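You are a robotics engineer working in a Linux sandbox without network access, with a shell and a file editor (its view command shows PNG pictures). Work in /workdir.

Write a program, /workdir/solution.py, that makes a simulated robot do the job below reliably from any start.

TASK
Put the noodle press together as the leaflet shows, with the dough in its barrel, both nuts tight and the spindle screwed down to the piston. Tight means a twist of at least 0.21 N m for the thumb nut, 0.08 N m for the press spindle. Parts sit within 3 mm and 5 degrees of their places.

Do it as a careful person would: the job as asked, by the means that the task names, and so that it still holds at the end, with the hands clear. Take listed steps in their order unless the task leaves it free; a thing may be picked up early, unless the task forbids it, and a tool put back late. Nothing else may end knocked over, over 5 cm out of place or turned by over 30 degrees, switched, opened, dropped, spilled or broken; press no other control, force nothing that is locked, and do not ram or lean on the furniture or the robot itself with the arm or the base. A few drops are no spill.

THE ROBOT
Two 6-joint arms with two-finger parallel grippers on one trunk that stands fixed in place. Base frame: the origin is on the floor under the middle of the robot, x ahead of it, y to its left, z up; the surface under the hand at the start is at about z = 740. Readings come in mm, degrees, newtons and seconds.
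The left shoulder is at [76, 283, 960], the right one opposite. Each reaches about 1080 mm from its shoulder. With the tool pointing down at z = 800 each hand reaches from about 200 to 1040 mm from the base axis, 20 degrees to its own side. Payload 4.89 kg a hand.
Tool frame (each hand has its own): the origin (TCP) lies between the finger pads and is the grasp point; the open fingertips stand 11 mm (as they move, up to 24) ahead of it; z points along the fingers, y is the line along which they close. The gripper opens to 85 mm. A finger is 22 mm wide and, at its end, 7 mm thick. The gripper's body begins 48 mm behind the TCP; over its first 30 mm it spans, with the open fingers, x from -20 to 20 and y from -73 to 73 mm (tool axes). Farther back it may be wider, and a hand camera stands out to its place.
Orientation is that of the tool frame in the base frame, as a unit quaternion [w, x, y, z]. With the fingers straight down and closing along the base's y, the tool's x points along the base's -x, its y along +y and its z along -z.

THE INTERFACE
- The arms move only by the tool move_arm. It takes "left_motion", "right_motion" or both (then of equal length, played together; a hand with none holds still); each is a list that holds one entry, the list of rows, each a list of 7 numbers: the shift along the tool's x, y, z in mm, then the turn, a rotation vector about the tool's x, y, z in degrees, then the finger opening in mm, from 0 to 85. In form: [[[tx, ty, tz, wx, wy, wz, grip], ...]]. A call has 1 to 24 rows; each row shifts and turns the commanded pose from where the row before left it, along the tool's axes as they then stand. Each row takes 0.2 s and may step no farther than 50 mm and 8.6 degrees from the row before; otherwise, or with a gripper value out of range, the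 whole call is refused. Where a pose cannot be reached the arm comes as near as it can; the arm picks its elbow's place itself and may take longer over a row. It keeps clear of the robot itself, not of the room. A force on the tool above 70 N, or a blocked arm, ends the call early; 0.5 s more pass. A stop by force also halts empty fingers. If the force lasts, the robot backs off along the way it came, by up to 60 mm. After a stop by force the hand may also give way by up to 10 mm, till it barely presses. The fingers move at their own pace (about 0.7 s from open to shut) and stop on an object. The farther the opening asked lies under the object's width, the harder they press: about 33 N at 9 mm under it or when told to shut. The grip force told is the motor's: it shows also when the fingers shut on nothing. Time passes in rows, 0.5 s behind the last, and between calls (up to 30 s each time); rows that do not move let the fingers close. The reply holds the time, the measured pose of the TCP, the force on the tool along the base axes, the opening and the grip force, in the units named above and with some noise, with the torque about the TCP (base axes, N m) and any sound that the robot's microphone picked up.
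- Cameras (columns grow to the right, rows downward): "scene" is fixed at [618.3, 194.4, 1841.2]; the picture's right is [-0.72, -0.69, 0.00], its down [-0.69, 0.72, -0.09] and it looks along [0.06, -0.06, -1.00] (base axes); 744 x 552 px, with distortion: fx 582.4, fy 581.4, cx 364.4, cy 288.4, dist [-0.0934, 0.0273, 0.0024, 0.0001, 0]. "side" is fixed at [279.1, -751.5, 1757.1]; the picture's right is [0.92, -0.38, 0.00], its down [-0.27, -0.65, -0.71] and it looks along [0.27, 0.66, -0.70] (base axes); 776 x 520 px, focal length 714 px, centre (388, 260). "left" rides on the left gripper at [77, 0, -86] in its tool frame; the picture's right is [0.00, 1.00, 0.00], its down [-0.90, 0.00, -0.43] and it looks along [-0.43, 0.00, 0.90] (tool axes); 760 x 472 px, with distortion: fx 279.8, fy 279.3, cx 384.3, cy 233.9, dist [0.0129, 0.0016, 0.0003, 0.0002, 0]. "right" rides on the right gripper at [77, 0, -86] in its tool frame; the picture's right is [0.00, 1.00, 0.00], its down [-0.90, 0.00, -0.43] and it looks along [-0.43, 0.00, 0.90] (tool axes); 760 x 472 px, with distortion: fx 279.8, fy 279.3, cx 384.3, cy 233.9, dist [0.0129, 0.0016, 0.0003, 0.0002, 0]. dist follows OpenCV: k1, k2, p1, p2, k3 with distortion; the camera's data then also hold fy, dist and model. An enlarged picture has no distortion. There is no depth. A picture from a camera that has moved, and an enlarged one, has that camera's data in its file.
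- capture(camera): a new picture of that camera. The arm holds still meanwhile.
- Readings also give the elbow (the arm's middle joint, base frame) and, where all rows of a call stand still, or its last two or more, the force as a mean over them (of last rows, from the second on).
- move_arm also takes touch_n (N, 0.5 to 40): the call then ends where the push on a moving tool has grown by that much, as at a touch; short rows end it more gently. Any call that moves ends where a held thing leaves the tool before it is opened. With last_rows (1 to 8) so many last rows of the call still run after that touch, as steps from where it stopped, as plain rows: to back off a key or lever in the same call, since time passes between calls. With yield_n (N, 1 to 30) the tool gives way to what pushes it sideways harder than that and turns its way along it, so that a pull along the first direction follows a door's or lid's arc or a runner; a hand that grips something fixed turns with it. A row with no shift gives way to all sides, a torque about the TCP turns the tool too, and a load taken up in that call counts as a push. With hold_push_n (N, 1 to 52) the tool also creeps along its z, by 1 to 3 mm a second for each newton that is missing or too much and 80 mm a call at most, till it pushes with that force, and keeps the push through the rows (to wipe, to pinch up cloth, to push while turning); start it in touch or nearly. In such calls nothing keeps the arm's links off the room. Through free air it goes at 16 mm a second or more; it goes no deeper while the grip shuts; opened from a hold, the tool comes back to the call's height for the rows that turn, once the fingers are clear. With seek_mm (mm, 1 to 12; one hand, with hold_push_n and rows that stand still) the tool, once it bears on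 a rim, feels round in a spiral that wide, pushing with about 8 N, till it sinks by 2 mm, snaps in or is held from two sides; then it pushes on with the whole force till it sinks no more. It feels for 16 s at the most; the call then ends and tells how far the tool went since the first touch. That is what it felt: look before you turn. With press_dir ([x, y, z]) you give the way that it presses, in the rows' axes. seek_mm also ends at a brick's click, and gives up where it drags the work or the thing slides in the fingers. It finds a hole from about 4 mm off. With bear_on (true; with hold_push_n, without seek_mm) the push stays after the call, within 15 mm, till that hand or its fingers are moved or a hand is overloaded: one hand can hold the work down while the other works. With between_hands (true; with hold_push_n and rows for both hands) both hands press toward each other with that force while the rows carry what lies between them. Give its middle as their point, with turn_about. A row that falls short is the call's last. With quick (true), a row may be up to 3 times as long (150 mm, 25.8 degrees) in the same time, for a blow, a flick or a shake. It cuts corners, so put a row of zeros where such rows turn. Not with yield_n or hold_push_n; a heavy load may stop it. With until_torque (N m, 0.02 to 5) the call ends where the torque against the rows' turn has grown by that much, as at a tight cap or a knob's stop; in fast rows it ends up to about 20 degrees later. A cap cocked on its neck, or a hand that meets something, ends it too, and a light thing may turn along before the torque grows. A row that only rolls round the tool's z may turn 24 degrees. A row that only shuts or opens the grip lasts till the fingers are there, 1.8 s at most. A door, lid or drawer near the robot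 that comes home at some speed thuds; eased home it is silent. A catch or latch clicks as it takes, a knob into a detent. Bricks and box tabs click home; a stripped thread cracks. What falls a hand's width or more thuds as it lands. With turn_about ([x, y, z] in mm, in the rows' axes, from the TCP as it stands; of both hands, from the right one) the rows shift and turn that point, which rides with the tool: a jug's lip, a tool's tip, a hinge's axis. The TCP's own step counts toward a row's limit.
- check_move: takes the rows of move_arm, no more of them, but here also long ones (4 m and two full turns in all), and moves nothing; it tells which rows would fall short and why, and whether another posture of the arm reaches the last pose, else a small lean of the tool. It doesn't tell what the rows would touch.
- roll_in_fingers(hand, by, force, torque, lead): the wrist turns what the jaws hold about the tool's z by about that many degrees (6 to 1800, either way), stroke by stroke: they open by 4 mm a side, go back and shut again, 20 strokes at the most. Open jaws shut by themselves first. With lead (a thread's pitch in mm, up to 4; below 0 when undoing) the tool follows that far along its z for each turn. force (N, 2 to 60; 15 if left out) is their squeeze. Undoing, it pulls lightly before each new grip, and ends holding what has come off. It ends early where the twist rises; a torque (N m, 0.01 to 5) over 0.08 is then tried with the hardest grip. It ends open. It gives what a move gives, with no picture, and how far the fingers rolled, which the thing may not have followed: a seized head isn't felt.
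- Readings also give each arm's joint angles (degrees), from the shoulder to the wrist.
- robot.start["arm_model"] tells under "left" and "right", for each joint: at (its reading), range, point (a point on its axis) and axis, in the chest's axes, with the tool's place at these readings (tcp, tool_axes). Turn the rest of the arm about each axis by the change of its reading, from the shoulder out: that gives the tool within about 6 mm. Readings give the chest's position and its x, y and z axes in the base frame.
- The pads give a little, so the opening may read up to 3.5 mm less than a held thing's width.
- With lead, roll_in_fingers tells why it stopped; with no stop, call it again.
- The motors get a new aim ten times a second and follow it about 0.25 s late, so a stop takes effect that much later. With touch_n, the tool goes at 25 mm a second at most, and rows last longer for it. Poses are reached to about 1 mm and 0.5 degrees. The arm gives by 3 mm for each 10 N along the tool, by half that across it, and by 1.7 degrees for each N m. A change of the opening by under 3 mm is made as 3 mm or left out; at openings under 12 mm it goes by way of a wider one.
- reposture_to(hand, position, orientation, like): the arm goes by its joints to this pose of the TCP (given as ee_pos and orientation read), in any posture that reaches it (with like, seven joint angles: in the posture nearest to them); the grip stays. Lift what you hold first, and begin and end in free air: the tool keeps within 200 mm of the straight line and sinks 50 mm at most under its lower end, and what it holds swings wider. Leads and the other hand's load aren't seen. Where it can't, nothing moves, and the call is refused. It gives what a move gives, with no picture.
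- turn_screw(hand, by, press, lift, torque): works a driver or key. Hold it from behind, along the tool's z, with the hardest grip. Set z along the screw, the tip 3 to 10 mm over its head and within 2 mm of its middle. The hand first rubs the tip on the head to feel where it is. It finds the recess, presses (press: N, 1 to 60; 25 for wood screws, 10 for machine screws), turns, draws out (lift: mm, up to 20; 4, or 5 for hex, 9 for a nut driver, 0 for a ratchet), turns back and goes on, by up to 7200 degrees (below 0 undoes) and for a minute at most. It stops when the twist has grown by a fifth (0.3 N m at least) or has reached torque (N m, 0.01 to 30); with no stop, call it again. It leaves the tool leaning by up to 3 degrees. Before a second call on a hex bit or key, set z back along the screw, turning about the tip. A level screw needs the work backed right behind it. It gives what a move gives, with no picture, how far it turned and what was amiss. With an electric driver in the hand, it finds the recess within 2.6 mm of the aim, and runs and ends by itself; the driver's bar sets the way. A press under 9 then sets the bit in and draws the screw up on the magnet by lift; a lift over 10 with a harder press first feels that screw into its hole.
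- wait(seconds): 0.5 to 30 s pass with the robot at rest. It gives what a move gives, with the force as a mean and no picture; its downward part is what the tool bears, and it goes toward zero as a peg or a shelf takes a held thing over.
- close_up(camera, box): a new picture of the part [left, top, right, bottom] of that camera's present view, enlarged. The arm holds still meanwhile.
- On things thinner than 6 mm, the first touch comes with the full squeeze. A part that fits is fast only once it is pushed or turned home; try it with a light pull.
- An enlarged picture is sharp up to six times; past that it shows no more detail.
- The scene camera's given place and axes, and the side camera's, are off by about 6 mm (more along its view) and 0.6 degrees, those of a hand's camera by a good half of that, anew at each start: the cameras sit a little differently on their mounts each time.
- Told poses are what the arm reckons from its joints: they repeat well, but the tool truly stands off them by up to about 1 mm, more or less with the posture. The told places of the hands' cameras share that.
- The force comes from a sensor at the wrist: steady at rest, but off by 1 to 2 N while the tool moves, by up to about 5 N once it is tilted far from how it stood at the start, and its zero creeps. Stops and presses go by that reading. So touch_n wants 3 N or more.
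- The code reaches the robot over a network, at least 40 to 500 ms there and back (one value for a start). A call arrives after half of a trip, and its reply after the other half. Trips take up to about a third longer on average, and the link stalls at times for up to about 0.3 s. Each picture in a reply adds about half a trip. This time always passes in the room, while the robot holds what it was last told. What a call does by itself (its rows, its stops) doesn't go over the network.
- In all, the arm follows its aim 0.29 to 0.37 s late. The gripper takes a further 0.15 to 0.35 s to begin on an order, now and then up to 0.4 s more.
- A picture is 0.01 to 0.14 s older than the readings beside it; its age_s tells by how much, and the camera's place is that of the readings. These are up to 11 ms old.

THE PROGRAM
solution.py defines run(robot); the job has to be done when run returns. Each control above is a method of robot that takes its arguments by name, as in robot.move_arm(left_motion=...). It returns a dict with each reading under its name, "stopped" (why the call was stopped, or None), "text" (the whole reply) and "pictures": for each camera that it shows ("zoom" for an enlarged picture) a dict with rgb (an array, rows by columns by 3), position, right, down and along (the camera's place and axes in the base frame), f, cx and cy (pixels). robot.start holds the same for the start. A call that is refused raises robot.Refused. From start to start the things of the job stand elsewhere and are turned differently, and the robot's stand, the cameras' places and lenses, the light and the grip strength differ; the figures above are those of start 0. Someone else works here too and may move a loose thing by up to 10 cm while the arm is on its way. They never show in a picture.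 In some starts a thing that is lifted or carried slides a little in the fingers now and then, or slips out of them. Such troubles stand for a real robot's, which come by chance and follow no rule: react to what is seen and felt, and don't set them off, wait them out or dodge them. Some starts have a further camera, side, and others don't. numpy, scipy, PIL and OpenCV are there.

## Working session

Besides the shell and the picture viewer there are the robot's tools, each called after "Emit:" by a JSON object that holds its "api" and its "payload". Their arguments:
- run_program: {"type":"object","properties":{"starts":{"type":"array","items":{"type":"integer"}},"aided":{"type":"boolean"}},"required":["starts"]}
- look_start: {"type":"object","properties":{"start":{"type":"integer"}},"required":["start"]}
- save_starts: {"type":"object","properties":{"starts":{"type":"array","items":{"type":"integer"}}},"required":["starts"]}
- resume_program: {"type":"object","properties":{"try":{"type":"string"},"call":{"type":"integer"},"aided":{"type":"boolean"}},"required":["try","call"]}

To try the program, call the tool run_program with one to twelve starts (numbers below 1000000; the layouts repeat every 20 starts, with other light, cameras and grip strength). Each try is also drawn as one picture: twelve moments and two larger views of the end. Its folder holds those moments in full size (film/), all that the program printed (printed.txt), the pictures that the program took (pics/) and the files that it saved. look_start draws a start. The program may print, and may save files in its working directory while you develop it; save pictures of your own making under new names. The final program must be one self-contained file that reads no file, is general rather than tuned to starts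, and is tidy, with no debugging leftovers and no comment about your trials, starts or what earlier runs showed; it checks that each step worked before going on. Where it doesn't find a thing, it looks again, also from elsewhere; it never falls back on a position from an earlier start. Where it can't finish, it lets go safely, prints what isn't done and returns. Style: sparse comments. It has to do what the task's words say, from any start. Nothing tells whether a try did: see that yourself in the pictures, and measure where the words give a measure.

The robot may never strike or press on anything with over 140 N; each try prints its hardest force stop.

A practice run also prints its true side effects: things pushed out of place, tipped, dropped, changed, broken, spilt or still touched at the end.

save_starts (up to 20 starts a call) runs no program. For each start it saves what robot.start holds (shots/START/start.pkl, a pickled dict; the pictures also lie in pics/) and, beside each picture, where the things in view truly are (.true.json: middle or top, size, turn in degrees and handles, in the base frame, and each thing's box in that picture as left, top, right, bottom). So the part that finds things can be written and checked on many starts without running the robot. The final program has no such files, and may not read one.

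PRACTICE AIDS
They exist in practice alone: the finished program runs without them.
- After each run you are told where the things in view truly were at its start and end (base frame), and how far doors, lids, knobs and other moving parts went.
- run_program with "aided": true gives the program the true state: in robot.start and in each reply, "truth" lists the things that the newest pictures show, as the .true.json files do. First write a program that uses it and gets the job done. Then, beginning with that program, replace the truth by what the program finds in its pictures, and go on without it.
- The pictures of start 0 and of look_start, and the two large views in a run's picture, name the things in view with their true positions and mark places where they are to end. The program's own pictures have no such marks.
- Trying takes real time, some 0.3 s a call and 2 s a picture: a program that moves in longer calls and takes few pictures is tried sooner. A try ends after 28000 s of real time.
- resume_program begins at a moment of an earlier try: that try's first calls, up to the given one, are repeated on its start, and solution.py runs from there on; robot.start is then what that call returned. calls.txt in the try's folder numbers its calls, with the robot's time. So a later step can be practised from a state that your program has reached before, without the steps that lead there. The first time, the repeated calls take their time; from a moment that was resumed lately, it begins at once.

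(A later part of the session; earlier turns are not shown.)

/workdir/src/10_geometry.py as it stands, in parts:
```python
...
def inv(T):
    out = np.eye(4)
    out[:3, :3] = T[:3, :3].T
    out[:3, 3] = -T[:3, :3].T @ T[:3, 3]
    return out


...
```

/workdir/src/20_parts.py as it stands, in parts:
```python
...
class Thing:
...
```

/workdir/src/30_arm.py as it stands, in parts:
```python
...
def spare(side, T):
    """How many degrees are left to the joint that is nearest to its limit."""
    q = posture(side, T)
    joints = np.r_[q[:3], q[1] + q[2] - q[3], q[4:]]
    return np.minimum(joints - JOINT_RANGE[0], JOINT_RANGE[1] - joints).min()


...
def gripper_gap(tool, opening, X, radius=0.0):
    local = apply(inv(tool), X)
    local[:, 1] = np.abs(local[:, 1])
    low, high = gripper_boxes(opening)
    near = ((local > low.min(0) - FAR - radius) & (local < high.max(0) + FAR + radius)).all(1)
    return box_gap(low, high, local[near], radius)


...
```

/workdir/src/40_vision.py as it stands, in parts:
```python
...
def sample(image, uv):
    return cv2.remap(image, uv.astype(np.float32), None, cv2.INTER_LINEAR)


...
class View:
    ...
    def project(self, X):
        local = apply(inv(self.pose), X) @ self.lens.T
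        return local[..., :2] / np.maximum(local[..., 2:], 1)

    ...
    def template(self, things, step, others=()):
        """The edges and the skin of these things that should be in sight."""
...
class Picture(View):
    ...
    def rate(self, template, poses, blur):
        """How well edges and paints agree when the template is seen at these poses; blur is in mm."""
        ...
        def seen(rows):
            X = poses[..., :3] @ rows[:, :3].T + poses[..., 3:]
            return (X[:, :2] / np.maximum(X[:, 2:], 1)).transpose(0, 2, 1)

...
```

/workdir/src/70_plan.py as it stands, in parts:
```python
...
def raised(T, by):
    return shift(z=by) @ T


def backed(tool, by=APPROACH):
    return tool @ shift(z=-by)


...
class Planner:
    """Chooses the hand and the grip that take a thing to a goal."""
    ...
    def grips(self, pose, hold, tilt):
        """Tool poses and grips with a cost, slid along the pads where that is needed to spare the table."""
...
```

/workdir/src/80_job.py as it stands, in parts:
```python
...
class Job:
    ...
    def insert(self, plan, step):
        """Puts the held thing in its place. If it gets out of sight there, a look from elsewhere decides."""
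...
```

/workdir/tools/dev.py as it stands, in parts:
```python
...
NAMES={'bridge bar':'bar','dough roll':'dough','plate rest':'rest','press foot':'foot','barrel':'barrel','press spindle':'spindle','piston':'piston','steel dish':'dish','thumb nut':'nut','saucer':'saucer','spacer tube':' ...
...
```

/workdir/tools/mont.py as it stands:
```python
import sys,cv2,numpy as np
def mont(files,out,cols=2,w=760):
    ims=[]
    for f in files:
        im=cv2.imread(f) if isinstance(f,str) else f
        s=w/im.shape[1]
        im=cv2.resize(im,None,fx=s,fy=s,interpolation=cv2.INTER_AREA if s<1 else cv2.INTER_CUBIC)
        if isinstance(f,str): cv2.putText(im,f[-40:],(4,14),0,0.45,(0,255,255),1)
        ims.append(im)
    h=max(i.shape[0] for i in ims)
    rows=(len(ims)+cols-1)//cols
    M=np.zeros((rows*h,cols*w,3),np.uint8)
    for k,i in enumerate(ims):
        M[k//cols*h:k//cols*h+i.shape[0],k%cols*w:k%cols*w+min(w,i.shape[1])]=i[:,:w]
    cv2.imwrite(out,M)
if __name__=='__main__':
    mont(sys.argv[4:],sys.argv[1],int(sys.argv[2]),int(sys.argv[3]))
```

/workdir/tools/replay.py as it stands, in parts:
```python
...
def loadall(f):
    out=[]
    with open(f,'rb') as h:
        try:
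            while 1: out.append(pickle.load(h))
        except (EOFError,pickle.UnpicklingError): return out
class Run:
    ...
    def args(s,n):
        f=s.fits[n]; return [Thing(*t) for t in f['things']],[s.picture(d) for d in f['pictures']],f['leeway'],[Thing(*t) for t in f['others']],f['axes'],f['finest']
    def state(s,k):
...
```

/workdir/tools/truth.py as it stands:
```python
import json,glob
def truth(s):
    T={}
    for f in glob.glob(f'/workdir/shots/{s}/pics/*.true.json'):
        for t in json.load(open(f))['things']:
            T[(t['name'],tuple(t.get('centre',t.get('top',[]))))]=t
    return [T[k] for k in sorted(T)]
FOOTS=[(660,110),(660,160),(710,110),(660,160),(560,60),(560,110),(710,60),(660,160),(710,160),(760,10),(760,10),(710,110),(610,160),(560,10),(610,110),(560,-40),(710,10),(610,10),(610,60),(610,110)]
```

```bash
cd /workdir; python3 tools/sum.py 49 | cut -c1-150 | sed -n 7,50p; for s in 50 52 55; do grep -h "squeeze\|>holds" runs/021_start$s/log.txt | cut -c1-70; done; grep -c . /tmp/f1.txt; grep -B1 "^  " /tmp/f1.txt | grep -v "^--" | cut -c1-170 | head -50
```

```text
[136] die p0.91 w0.63 l0.75 c0.75 <r c7.5 t0/0 w54>
[166] barrel p0.92 w0.66 l0.74 c0.76 <l c3.7 t0/0 w49>
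[190] dough p0.22 <r c4.8 t0/0 w33> 
    !![199] it is no longer where it was
[213] dough   
    !![216] the dough is not where it was
[230] dough   
    !![233] the nut is not where it was
[247] dough   
    !![253] it is not where it seemed to be
[267] dough p0.92 w0.65 l0.77 c0.76 <r c7.6 t15/15 w33> 
    [284] squeeze 0.95 ask 31 w 31.6
[303] piston   
    !![306] the piston is not where it was
[320] piston p0.86 <r c4.7 t0/0 w18> 
    txt[334] heard: thud 
    !![334] it slipped out of the fingers
[348] piston p0.86 w0.64 l0.71 c0.75 <r c4.4 t0/0 w18>
[373] tube p0.92 w0.66 l0.83 c0.80 <r c5.1 t0/0 w22>
[399] tube p0.93 w0.65 l0.62 c0.81 <r c6.7 t45/45 w22>
[427] bar p0.89 w0.69 l0.73 c0.74 <l c12.5 t0/90 w12>
[453] nut p0.96 w0.64 l0.56 c0.72 <r c6.8 t15/15 w30>
[562] nut p0.92 w0.64 l0.70 c0.78 <r c5.1 t0/0 w30>
[683] spindle p0.68 <l c8.3 t8/90 w14> 
    !![699] it slipped out of the fingers
[713] spindle p0.70 w0.68 l0.63 c0.69 <l c13.5 t16/90 w14>
[205 t420] NOTE squeeze 2.08 ask 31 w 30.4
[206 t420]   fit 264 pick>holds dough 0.72/0.72 d [ 1.5  0.5 -2.2] at 
[208 t423]   fit 265 check_load>holds dough 0.71/0.71 d [ 2.   0.9 -2.
[210 t429]   fit 266 check_load>holds dough 0.71/0.71 d [ 0.9 -1.6 -2.
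[214 t433]   fit 273 check_load>holds dough 0.74/0.74 d [ 2.  -0.4 -1.
[216 t435]   fit 274 check_load>holds dough 0.76/0.76 d [ 2.2  0.1 -1.
[205 t417] NOTE squeeze 0.8 ask 31 w 31.7
[206 t417]   fit 267 pick>holds dough 0.79/0.79 d [ 0.5  0.2 -0. ] at 
[208 t420]   fit 268 check_load>holds dough 0.79/0.79 d [ 0.3  0.2 -0.
[210 t426]   fit 269 check_load>holds dough 0.74/0.74 d [-0.5 -0.3  0.
[214 t430]   fit 276 check_load>holds dough 0.74/0.74 d [-0.7 -0.3  0.
[216 t432]   fit 277 check_load>holds dough 0.76/0.76 d [-0.7 -0.7  1.
[213 t397] NOTE squeeze 0.7 ask 31 w 31.3
[214 t397]   fit 271 pick>holds dough 0.80/0.80 d [-0.   0.1 -1.8] at 
[216 t400]   fit 272 check_load>holds dough 0.79/0.79 d [-0.1  0.1 -1.
[218 t406]   fit 273 check_load>holds dough 0.48/0.48 d [-0.2 -0.1 -0.
[222 t409]   fit 280 check_load>holds dough 0.69/0.69 d [ 0.4 -0.5 -0.
[224 t410]   fit 281 check_load>holds dough 0.73/0.73 d [ 0.3 -0.5 -0.
53
moved 2 79s 
   FAIL 10 bar(0)  {'no grip on it is free advance'} 41s
moved 3 63s 
   ok 13 spindle(90) l10t20/20w14>R90 r6t20/70w14  5s
moved 9 49s 
   ok 4 die(0) r7t15/15w54>R0 r6t0/0w54  12s 
   ok 13 spindle(90) l12t20/20w14>R90 r6t20/70w14  3s
moved 10 42s 
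   ok 13 spindle(90) l14t35/35w14>R90 r6t20/70w14  6s
moved 13 48s 
   ok 13 spindle(90) l10t20/20w14>R90 r5t20/70w14  7s
moved 22 69s 
   FAIL 10 bar(0)  {'no grip on it is free advance'} 34s
moved 23 35s 
   ok 13 spindle(90) l10t20/20w14>R90 r6t20/70w14  4s
moved 26 36s 
   FAIL 13 spindle(90)  {'no grip on it is free advance'} 4s
moved 29 44s 
   ok 4 die(0) r8t15/15w54>R0 r6t0/0w54  12s 
   ok 13 spindle(90) l12t20/20w14>R90 r6t20/70w14  3s
moved 30 38s 
   ok 13 spindle(90) l14t35/35w14>R90 r6t20/70w14  4s
moved 33 40s 
   ok 13 spindle(90) l10t20/20w14>R90 r5t20/70w14  4s
```

```bash
cd /workdir; grep -c "^dropped" /tmp/f2.txt; grep "FAIL\|^dropped\|{" /tmp/f2.txt | cut -c1-170 | head -90
```

```text
20
dropped 0 103s 
   FAIL 10 bar(172)  {'no grip on it is free advance'} 4s 
dropped 1 44s 
dropped 2 133s 
   FAIL 3 plate(0)  {'no grip on it is free advance'} 2s 
dropped 3 118s 
dropped 4 93s 
   FAIL 10 bar(172)  {'no grip on it is free advance'} 5s 
dropped 5 56s 
   FAIL 10 bar(172)  {'no grip on it is free advance'} 3s 
dropped 6 104s 
   FAIL 10 bar(172)  {'no grip on it is free advance'} 4s
dropped 7 154s 
dropped 8 59s 
dropped 9 83s 
   FAIL 2 column(90)  {'no grip on it is free advance'} 8s 
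   FAIL 10 bar(172)  {'no grip on it is free advance'} 4s 
dropped 10 112s 
   FAIL 10 bar(172)  {'no grip on it is free advance'} 4s 
dropped 11 50s 
   FAIL 10 bar(172)  {'no grip on it is free advance'} 4s
dropped 12 68s 
dropped 13 55s 
   FAIL 3 plate(0)  {'no grip on it is free advance'} 1s 
dropped 14 62s 
   FAIL 2 column(90)  {'no grip on it is free advance'} 8s 
   FAIL 10 bar(172)  {'no grip on it is free advance'} 4s 
dropped 15 64s 
   FAIL 13 spindle(90) l9t20/70w14 {'the left hand has no free way guide', 'the left hand has no free way put_down'} 7s
dropped 16 55s 
   FAIL 10 bar(172)  {'no grip on it is free advance'} 3s 
dropped 17 60s 
dropped 18 55s 
   FAIL 10 bar(172)  {'no grip on it is free advance'} 4s
dropped 19 64s 
   FAIL 3 plate(0)  {'no grip on it is free advance'} 2s 
```

```bash
cd /workdir; awk -F'[][ ]' '$2>=190 && $2<=335' runs/021_start49/log.txt | grep "STEP\|SETBACK\|fit .*\(glance\|pick\|refresh\) \(dough\|nut\|piston\)\|fit .*refit dough" | cut -c1-140 | awk '!/refresh nut/' | head -50; sed -i "s/Run('017_start50'); w,_=R.state(1)/Run('50'); w,_=R.state(1)/; s/^        print(hold/        if abs(hold.frame[1,3])>5: print(hold/" /tmp/a.py; cat > /tmp/a.py <<'E'
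import sys; sys.path.insert(0,'/workdir/tools')
from plan_test import *
R=Run('50'); w,_=R.state(1); t=[t for t in w.things if t.kind=='spindle'][0]
P=Planner(w,t,w.hands); h=w.hands[0]; print(t.pose,w.holder.pose)
for base,hold,tilt in P.ways:
    for tool,grip,extra in P.grips(t.pose,hold,tilt):
        print(hold.frame[:3,3].round(),tilt,tool[:3,0].round(1),f'spare {min(spare("left",p) for p in (tool,raised(tool,45),backed(tool))):.0f}',[[round(gripper_gap(tool,hold.width+pl,X)) for X in (w.holder.points,w.clutter)] for pl in (9,5)])
E
OMP_NUM_THREADS=1 python3 /tmp/a.py
```

```text
[190 t402] STEP dough 0 try 0
[193 t407]   fit 265 inspect>glance dough 0.80/0.80 d [-0.2 -0.6  0. ] at [ 728.1 -411.   743.5] lean 0.0 err [ 0.1 -0.  -0.5] 0.1s
[193 t407]   fit 267 inspect>glance nut 0.66/0.66 d [-0.7 -1.2  0. ] at [ 601.3 -424.9  740. ] lean 0.0 err [-0.7  0.1  0.5] 0.0s
[193 t407]   fit 268 inspect>glance nut 0.73/0.73 d [-0.7 -1.1  0. ] at [ 625.8 -309.   740. ] lean 0.0 err [-1.2 -0.   0.5] 0.0s
[196 t411]   fit 271 settled>refit dough 0.86/0.81 d [-0.1 -0.  -0.2] at [ 727.6 -410.9  744.1] lean 0.0 err [-0.4  0.1  0.1] 0.1s
[196 t411]   fit 273 settled>refit dough 0.86/0.83 d [-0.1 -0.3  0. ] at [ 726.9 -412.1  744.2] lean 1.9 err [-0.7 -0.4  0.2] 0.1s
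[199 t419]   fit 274 fetch>pick dough 0.22/0.22 d [ 0.3 -0.  -0. ] at [ 727.9 -411.   744.1] lean 0.0 err [-0.1  0.   0.1] 0.1s
[199 t419] SETBACK it is no longer where it was
[211 t428]   fit 280 survey>refresh dough 0.85/0.85 d [ 0.5  0.8 -0. ] at [ 728.1 -410.1  744.1] lean 0.0 err [0.1 0.9 0.1] 0.1s
[211 t428]   fit 284 survey>refresh piston 0.78/0.78 d [-0. -0.  0.] at [ 610.2 -205.2  740. ] lean 0.0 err [0.2 0.8 0. ] 0.0s
[213 t442] STEP dough 0 try 1
[216 t447]   fit 287 inspect>glance dough 0.23/0.23 d [-0.3 -0.9 -0. ] at [ 727.7 -411.   744.1] lean 0.0 err [-0.3 -0.   0.1] 0.1s
[216 t447] SETBACK the dough is not where it was
[228 t456]   fit 293 survey>refresh dough 0.84/0.84 d [-0.  0. -0.] at [ 728.1 -410.1  744.1] lean 0.0 err [0.1 0.9 0.1] 0.1s
[228 t456]   fit 297 survey>refresh piston 0.79/0.79 d [-0.  0.  0.] at [ 610.2 -205.2  740. ] lean 0.0 err [0.2 0.8 0. ] 0.0s
[230 t470] STEP dough 0 try 2
[233 t475]   fit 300 inspect>glance dough 0.23/0.23 d [-0.3 -0.9 -0. ] at [ 727.8 -411.   744.1] lean 0.0 err [-0.2  0.   0.1] 0.1s
[233 t475]   fit 302 inspect>glance nut 0.17/0.17 d [-0.6 -1.2  0. ] at [ 601.3 -424.9  740. ] lean 0.0 err [-0.7  0.1  0.5] 0.0s
[233 t475] SETBACK the nut is not where it was
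[245 t484]   fit 308 survey>refresh dough 0.85/0.85 d [ 0.  0. -0.] at [ 728.1 -410.1  744.1] lean 0.0 err [0.1 0.9 0.1] 0.1s
[245 t484]   fit 312 survey>refresh piston 0.79/0.79 d [ 0. -0.  0.] at [ 610.2 -205.2  740. ] lean 0.0 err [0.2 0.8 0. ] 0.0s
[247 t497] STEP dough 0 try 3
[250 t502]   fit 315 inspect>glance dough 0.23/0.23 d [-0.3 -0.8 -0. ] at [ 727.8 -411.   744.1] lean 0.0 err [-0.2  0.   0.1] 0.1s
[250 t502]   fit 317 inspect>glance nut 0.18/0.18 d [-0.9 -1.3  0. ] at [ 601. -425.  740.] lean 0.0 err [-1.   0.   0.5] 0.0s
[250 t502]   fit 318 inspect>glance nut 0.30/0.30 d [-0.8 -0.9  0. ] at [ 625.8 -308.8  740. ] lean 0.0 err [-1.2  0.2  0.5] 0.0s
[253 t506]   fit 321 settled>refit dough 0.52/0.25 d [-0.   0.  -0.2] at [ 727.7 -410.8  744.1] lean 0.0 err [-0.3  0.2  0.1] 0.1s
[253 t506]   fit 323 settled>refit dough 0.53/0.25 d [-0.1 -0.3 -0. ] at [ 727.1 -411.8  744.1] lean 1.7 err [-0.5 -0.2  0.1] 0.1s
[253 t506]   fit 330 settled>refit dough 0.53/0.26 d [ 0.   0.  -0.2] at [ 727.7 -410.8  744.1] lean 0.0 err [-0.3  0.2  0.1] 0.1s
[253 t506]   fit 332 settled>refit dough 0.53/0.25 d [-0.1 -0.3  0.1] at [ 727.1 -411.9  744.2] lean 1.8 err [-0.5 -0.3  0.2] 0.1s
[253 t506]   fit 334 settled>refit dough 0.29/0.08 d [ 0.6  0.3 -0.7] at [ 720.8 -422.   763.8] lean 90.0 err [ 5.8 10.4 -5.2] 0.1s
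[253 t506]   fit 336 settled>refit dough 0.33/0.10 d [-0.  -0.   0.4] at [ 720.1 -423.6  759.7] lean 79.6 err [ 4.5  8.6 -4.8] 0.1s
[253 t506]   fit 338 settled>refit dough 0.29/0.08 d [ 0.4  0.2 -0.6] at [ 746.7 -379.2  763.7] lean 90.0 err [ 5.8 10.4 -5.3] 0.1s
[253 t506]   fit 340 settled>refit dough 0.32/0.11 d [ 0.3  0.5 -0. ] at [ 745.6 -380.7  768.2] lean 100.5 err [ 4.9  9.3 -5.4] 0.1s
[253 t506]   fit 342 settled>refit dough 0.53/0.26 d [ 0.   0.  -0.2] at [ 727.7 -410.8  744.1] lean 0.0 err [-0.3  0.2  0.1] 0.1s
[253 t506]   fit 344 settled>refit dough 0.53/0.25 d [-0.2 -0.3  0. ] at [ 727.1 -411.8  744.2] lean 1.7 err [-0.5 -0.2  0.2] 0.1s
[253 t506]   fit 346 settled>refit dough 0.53/0.26 d [ 0.   0.  -0.2] at [ 727.7 -410.8  744.1] lean 0.0 err [-0.3  0.2  0.1] 0.1s
[253 t506]   fit 348 settled>refit dough 0.53/0.25 d [-0.1 -0.3  0.1] at [ 727.1 -411.9  744.2] lean 1.8 err [-0.5 -0.3  0.2] 0.1s
[253 t506] SETBACK it is not where it seemed to be
[265 t518]   fit 357 survey>refresh piston 0.79/0.79 d [-0. -0.  0.] at [ 610.2 -205.2  740. ] lean 0.0 err [0.2 0.8 0. ] 0.0s
[267 t532] STEP dough 0 try 4
[270 t538]   fit 365 inspect>glance dough 0.76/0.76 d [-0.1 -0.8  0. ] at [ 728.1 -411.2  743.5] lean 0.0 err [ 0.1 -0.2 -0.5] 0.1s
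[270 t538]   fit 367 inspect>glance nut 0.65/0.65 d [-0.8 -1.3  0. ] at [ 601.1 -425.   740. ] lean 0.0 err [-0.9  0.   0.5] 0.0s
[270 t538]   fit 368 inspect>glance nut 0.74/0.74 d [-0.7 -1.   0. ] at [ 625.9 -309.   740. ] lean 0.0 err [-1.1 -0.   0.5] 0.0s
[273 t542]   fit 371 settled>refit dough 0.83/0.83 d [-0.  -0.  -0.2] at [ 727.8 -411.1  744.1] lean 0.0 err [-0.2 -0.1  0.1] 0.1s
[273 t542]   fit 373 settled>refit dough 0.85/0.83 d [-0.  -0.1 -0.1] at [ 727.2 -411.7  744.1] lean 1.4 err [-0.4 -0.3  0. ] 0.1s
[276 t551]   fit 374 fetch>pick dough 0.92/0.92 d [ 0.2  0.  -0. ] at [ 728.  -411.   744.1] lean 0.0 err [-0.  -0.   0.1] 0.1s
[292 t577]   fit 381 line_up>refit dough 0.77/0.71 d [ 0.1 -0.1 -0.2] at [760.8  10.2 919.4] lean 0.6 err [-0.2  0.4 -0.6] 0.1s
[292 t577]   fit 383 line_up>refit dough 0.77/0.70 d [ 0.1 -0.1 -0.3] at [760.8  10.1 919.4] lean 0.8 err [-0.2  0.4 -0.6] 0.1s
[302 t591]   fit 389 confirm>refit dough 0.76/0.76 d [-0.2 -0.3  0.2] at [756.7  10.1 831.1] lean 1.8 err [-0.1 -1.1 -0.9] 0.1s
[302 t591]   fit 391 confirm>refit dough 0.51/0.36 d [ 0. -0. -0.] at [757.    9.9 849.7] lean 3.6 err [ 0.3 -0.6 17.6] 0.1s
[[  0.     0.98   0.18 881.69]
 [ -0.     0.18  -0.98 285.87]
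 [ -1.     0.     0.   752.16]
 [  0.     0.     0.     1.  ]] [[  0.01  -1.     0.   829.21]
 [  1.     0.01   0.   315.51]
 [  0.     0.     1.   739.96]
 [  0.     0.     0.     1.  ]]
[ 0.  0. 47.] -55 [-0.1  0.8  0.6] spare -22 [[0, 0], [0, 0]]
[ 0.  0. 47.] 55 [ 0.1 -0.8 -0.6] spare -22 [[0, 0], [0, 0]]
[ 0.  0. 81.] 0 [-1.  -0.2  0. ] spare -22 [[23, 0], [23, 0]]
[ 0.  0. 81.] 0 [ 1.   0.2 -0. ] spare -22 [[23, 0], [23, 0]]
[ 0.  0. 47.] 70 [ 0.2 -0.9 -0.3] spare 5 [[0, 0], [0, 0]]
[ 0.  0. 47.] -70 [-0.2  0.9  0.3] spare 5 [[0, 6], [0, 6]]
[ 0.  0. 47.] 90 [ 0.2 -1.   0. ] spare 26 [[0, 30], [1, 30]]
[ 0.  0. 47.] -90 [-0.2  1.   0. ] spare 26 [[0, 30], [1, 30]]
[ 0.  0. 47.] 110 [ 0.2 -0.9  0.3] spare 37 [[0, 30], [0, 30]]
[ 0.  0. 47.] -110 [-0.2  0.9 -0.3] spare 37 [[0, 30], [0, 30]]
[ 0.  0. 47.] -125 [-0.1  0.8 -0.6] spare 33 [[0, 30], [0, 30]]
[ 0.  0. 47.] 125 [ 0.1 -0.8  0.6] spare 33 [[0, 30], [0, 30]]
[  0. -40.  80.] 90 [ 1.   0.2 -0. ] spare -0 [[30, 0], [30, 0]]
[  0. -40.  80.] -90 [1.  0.2 0. ] spare 1 [[0, 18], [0, 18]]
[  0. -40.  80.] 90 [-1.  -0.2 -0. ] spare 33 [[0, 18], [0, 18]]
[  0. -40.  80.] -90 [-1.  -0.2  0. ] spare 4 [[30, 0], [30, 0]]
[ 0.  0. 22.] -90 [-0.2  1.   0. ] spare 29 [[0, 30], [0, 30]]
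[ 0.  0. 22.] 90 [ 0.2 -1.   0. ] spare 29 [[0, 30], [0, 30]]
[  0. -40.  80.] 70 [ 0.9  0.2 -0.3] spare -22 [[30, 0], [30, 0]]
[  0. -40.  80.] 110 [0.9 0.2 0.3] spare 1 [[30, 0], [30, 0]]
[  0. -40.  80.] -110 [ 0.9  0.2 -0.3] spare -22 [[0, 0], [0, 0]]
[  0. -40.  80.] -70 [0.9 0.2 0.3] spare 2 [[0, 30], [0, 30]]
[  0. -40.  80.] 70 [-0.9 -0.2 -0.3] spare 49 [[0, 30], [0, 30]]
[  0. -40.  80.] 110 [-0.9 -0.2  0.3] spare -22 [[0, 0], [0, 0]]
[  0. -40.  80.] -110 [-0.9 -0.2 -0.3] spare 36 [[30, 0], [30, 0]]
[  0. -40.  80.] -70 [-0.9 -0.2  0.3] spare -22 [[30, 0], [30, 0]]
[ 0.  0. 22.] -70 [-0.2  0.9  0.3] spare 11 [[0, 29], [0, 29]]
[ 0.  0. 22.] 70 [ 0.2 -0.9 -0.3] spare 11 [[0, 0], [0, 0]]
[ 0.  0. 22.] 110 [ 0.2 -0.9  0.3] spare 39 [[0, 30], [0, 30]]
[ 0.  0. 22.] -110 [-0.2  0.9 -0.3] spare 39 [[0, 30], [0, 30]]
```

```bash
cd /workdir; cat > /tmp/a.py <<'E'
import sys; sys.path.insert(0,'/workdir/tools')
from plan_test import *
R=Run('49'); ims=[]
for n in (265,274,287,374):
    th,ps,*_=R.args(n); p=ps[0]; t=Thing(th[0].kind,R.fits[n]['result'][1]); T=p.template([t],1.5)
    print(n,p.table_tone,p.rate(T,inv(p.pose)[None],.6).ravel(),np.median(sample(p.tones,p.project(T[1][:,:3])[None])[0],0)-p.table_tone); ims.append(bgr(p.rgb))
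mont(ims,'/workdir/view/a.png',2,600)
E
OMP_NUM_THREADS=1 python3 /tmp/a.py
```

```text
265 [-0.22  0.16  4.76] [0.66 0.98] [ 0.26 -0.38  0.62]
274 [-0.11  0.06  4.94] [0.87 0.06] [ 0.15 -0.27  0.5 ]
287 [-0.11  0.06  4.94] [0.68 0.08] [ 0.15 -0.29  0.4 ]
374 [-0.21  0.16  4.74] [0.89 0.96] [ 0.25 -0.36  0.71]
```

View /workdir/view/a.png

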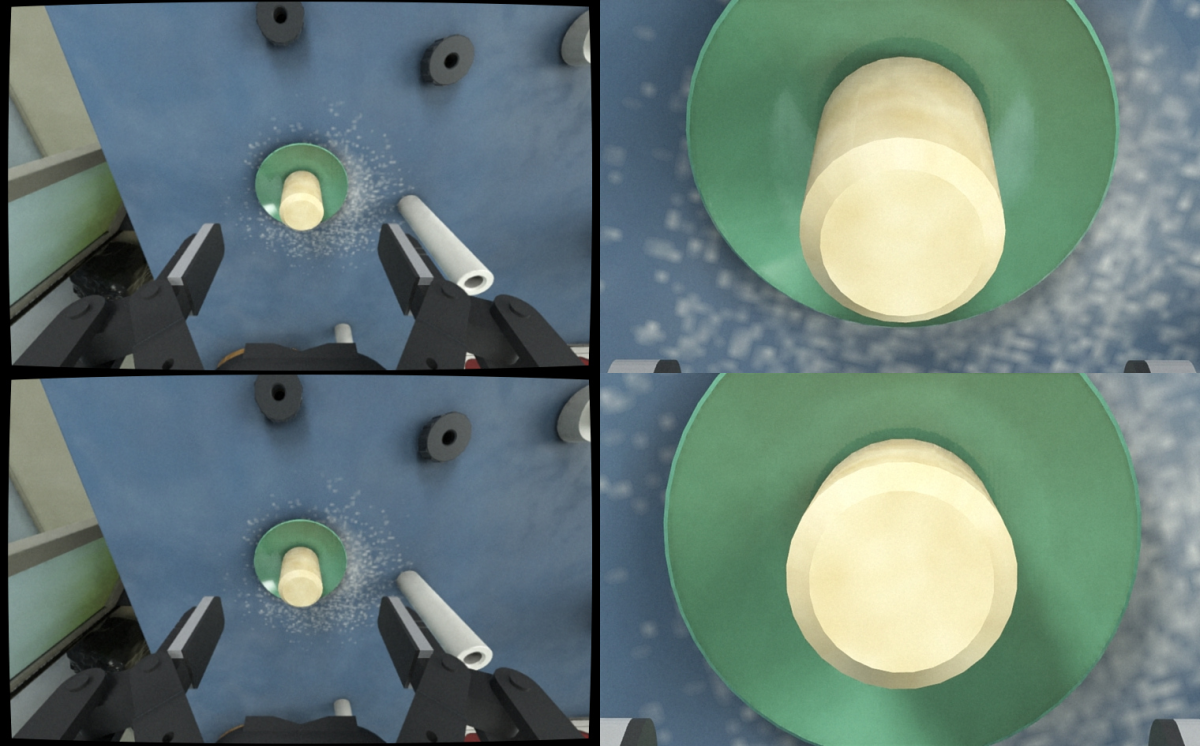

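```bash
cd /workdir; cat > /tmp/a.py <<'E'
import sys; sys.path.insert(0,'/workdir/tools')
from plan_test import *
for n in ('49','50','52','55','57','25','31','38'):
    d=sorted(glob.glob(f'/workdir/runs/*_start{n}'))[-1]; P={p['id']:p for f in loadall(d+'/fits.pkl') for p in f['pictures'] if p['gripper']}
    wide=[p for p in P.values() if p['lens'][0,0]<300 and abs(p['lens'][0,0]-p['lens'][1,1])>1e-6]
    for f in {p['lens'][0,0] for p in wide}:
        T=np.array([p['tone'] for p in wide if p['lens'][0,0]==f]); print(n,'wide',len(T),np.median(T,0),T.min(0),T.max(0))
    T=np.array([p['tone'] for p in P.values()]); print(n,'all',np.percentile(T,[0,10,50,90,100],axis=0).T.ravel())
E
OMP_NUM_THREADS=1 python3 /tmp/a.py
```

```text
49 wide 26 [-0.23  0.16  4.72] [-0.27  0.06  4.11] [-0.11  0.17  4.94]
49 all [-0.27 -0.26 -0.23 -0.21 -0.11  0.06  0.15  0.16  0.17  0.18  3.76  4.16  4.61  4.79  4.94]
50 wide 28 [-0.24  0.17  4.46] [-0.27  0.16  4.31] [-0.21  0.19  4.62]
50 all [-0.27 -0.26 -0.24 -0.22 -0.2   0.15  0.15  0.17  0.19  0.2   4.22  4.32  4.47  4.69  4.79]
52 wide 19 [-0.27  0.24  4.54] [-0.28  0.21  4.12] [-0.23  0.25  4.79]
52 all [-0.29 -0.29 -0.24 -0.22 -0.16  0.17  0.21  0.23  0.25  0.26  3.82  4.16  4.52  4.74  4.85]
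55 wide 19 [-0.19  0.14  4.36] [-0.2   0.12  4.11] [-0.17  0.14  4.56]
55 all [-0.2  -0.2  -0.19 -0.18 -0.16  0.1   0.12  0.13  0.14  0.15  4.04  4.18  4.35  4.58  4.75]
57 wide 14 [-0.24  0.18  4.41] [-0.25  0.16  4.12] [-0.21  0.19  4.59]
57 all [-0.27 -0.26 -0.24 -0.2  -0.2   0.15  0.16  0.18  0.19  0.19  3.83  3.93  4.15  4.4   4.59]
25 wide 15 [-0.24  0.21  4.42] [-0.24  0.19  3.99] [-0.23  0.22  4.6 ]
25 all [-0.27 -0.25 -0.24 -0.22 -0.2   0.18  0.19  0.21  0.22  0.22  3.76  3.9   4.16  4.37  4.6 ]
31 wide 14 [-0.14  0.13  4.52] [-0.15  0.11  4.18] [-0.13  0.14  4.84]
31 all [-0.16 -0.15 -0.14 -0.12 -0.05  0.07  0.1   0.12  0.14  0.16  3.94  4.22  4.5   4.65  4.84]
38 wide 17 [-0.18  0.18  4.51] [-0.26  0.18  4.31] [-0.18  0.21  4.68]
38 all [-0.26 -0.25 -0.2  -0.18 -0.1   0.11  0.16  0.18  0.21  0.22  4.21  4.29  4.47  4.67  4.79]
```

```bash
cd /workdir; cat > /tmp/a.py <<'E'
import sys; sys.path.insert(0,'/workdir/tools')
from dev import *
for s in range(20):
    print(s,[(r['name'],(np.array(r['centre'])-[*FOOTS[s],740]).tolist(),r['size'],r['yaw']) for r in truth(s) if r['name'] not in NAMES and 'centre' in r])
E
python3 /tmp/a.py | cut -c1-260
```

```text
0 []
1 []
2 []
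3 []
4 []
5 []
6 []
7 []
8 []
9 []
10 []
11 []
12 []
13 []
14 []
15 []
16 []
17 []
18 []
19 []
```

```bash
cd /workdir; cat > /tmp/a.py <<'E'
import sys; sys.path.insert(0,'/workdir/tools')
from replay import *
for d in sorted(glob.glob('/workdir/runs/02[01]*')+glob.glob('/workdir/runs/01[67]*')):
    s=int(d.split('start')[1])%20; seen={}
    for p in loadall(d+'/pictures.pkl'):
        for r in p[2] or []:
            if r['name'] not in NAMES: seen[r['name']]=r
    print(s,[(r['name'],(np.array(r['centre'])-[*FOOTS[s],740]).tolist(),r['size'],r['yaw'],r.get('tilt')) for r in seen.values() if 'centre' in r])
E
python3 /tmp/a.py | cut -c1-260
```

```text
4 [('leaflet', [326.0, -12.0, 133.0], [420.0, 193.0, 265.0], -92.0, 0), ('bamboo steamer', [320.0, -470.0, 26.0], [176.0, 176.0, 52.0], 90.0, 0)]
5 [('leaflet', [324.0, 86.0, 133.0], [420.0, 193.0, 265.0], -94.0, 0), ('bamboo steamer', [320.0, -470.0, 26.0], [176.0, 176.0, 52.0], 90.0, 0)]
11 [('leaflet', [320.0, 43.0, 133.0], [420.0, 193.0, 265.0], -90.0, 0), ('bamboo steamer', [320.0, -470.0, 26.0], [176.0, 176.0, 52.0], 90.0, 0)]
18 [('leaflet', [319.0, 0.0, 133.0], [420.0, 193.0, 265.0], -90.0, 0), ('bamboo steamer', [320.0, -470.0, 26.0], [176.0, 176.0, 52.0], 90.0, 0)]
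6 [('leaflet', [286.0, 22.0, 133.0], [420.0, 193.0, 265.0], -91.0, 0), ('bamboo steamer', [320.0, -470.0, 26.0], [176.0, 176.0, 52.0], 90.0, 0)]
8 [('bamboo steamer', [320.0, -470.0, 26.0], [176.0, 176.0, 52.0], 90.0, 0), ('leaflet', [334.0, 7.0, 133.0], [420.0, 193.0, 265.0], -92.0, 0)]
10 [('leaflet', [237.0, -69.0, 133.0], [420.0, 193.0, 265.0], -89.0, 0), ('bamboo steamer', [320.0, -470.0, 26.0], [176.0, 176.0, 52.0], 90.0, 0)]
13 [('leaflet', [261.0, 11.0, 133.0], [420.0, 193.0, 265.0], -89.0, 0), ('bamboo steamer', [320.0, -470.0, 26.0], [176.0, 176.0, 52.0], 90.0, 0)]
9 [('leaflet', [319.0, 4.0, 133.0], [420.0, 193.0, 265.0], -88.0, 0)]
12 []
15 [('leaflet', [321.0, -6.0, 133.0], [420.0, 193.0, 265.0], -86.0, 0), ('bamboo steamer', [320.0, -470.0, 26.0], [176.0, 176.0, 52.0], 90.0, 0)]
17 [('leaflet', [299.0, 34.0, 133.0], [420.0, 193.0, 265.0], -98.0, 0), ('bamboo steamer', [320.0, -470.0, 26.0], [176.0, 176.0, 52.0], 90.0, 0)]
9 [('leaflet', [319.0, 4.0, 133.0], [420.0, 193.0, 265.0], -88.0, 0), ('bamboo steamer', [320.0, -470.0, 26.0], [176.0, 176.0, 52.0], 90.0, 0)]
10 [('leaflet', [237.0, -69.0, 133.0], [420.0, 193.0, 265.0], -89.0, 0), ('bamboo steamer', [320.0, -470.0, 26.0], [176.0, 176.0, 52.0], 90.0, 0)]
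12 [('leaflet', [304.0, 53.0, 133.0], [420.0, 193.0, 265.0], -86.0, 0), ('bamboo steamer', [320.0, -470.0, 26.0], [176.0, 176.0, 52.0], 90.0, 0)]
15 [('leaflet', [321.0, -6.0, 133.0], [420.0, 193.0, 265.0], -86.0, 0), ('bamboo steamer', [320.0, -470.0, 26.0], [176.0, 176.0, 52.0], 90.0, 0)]
```

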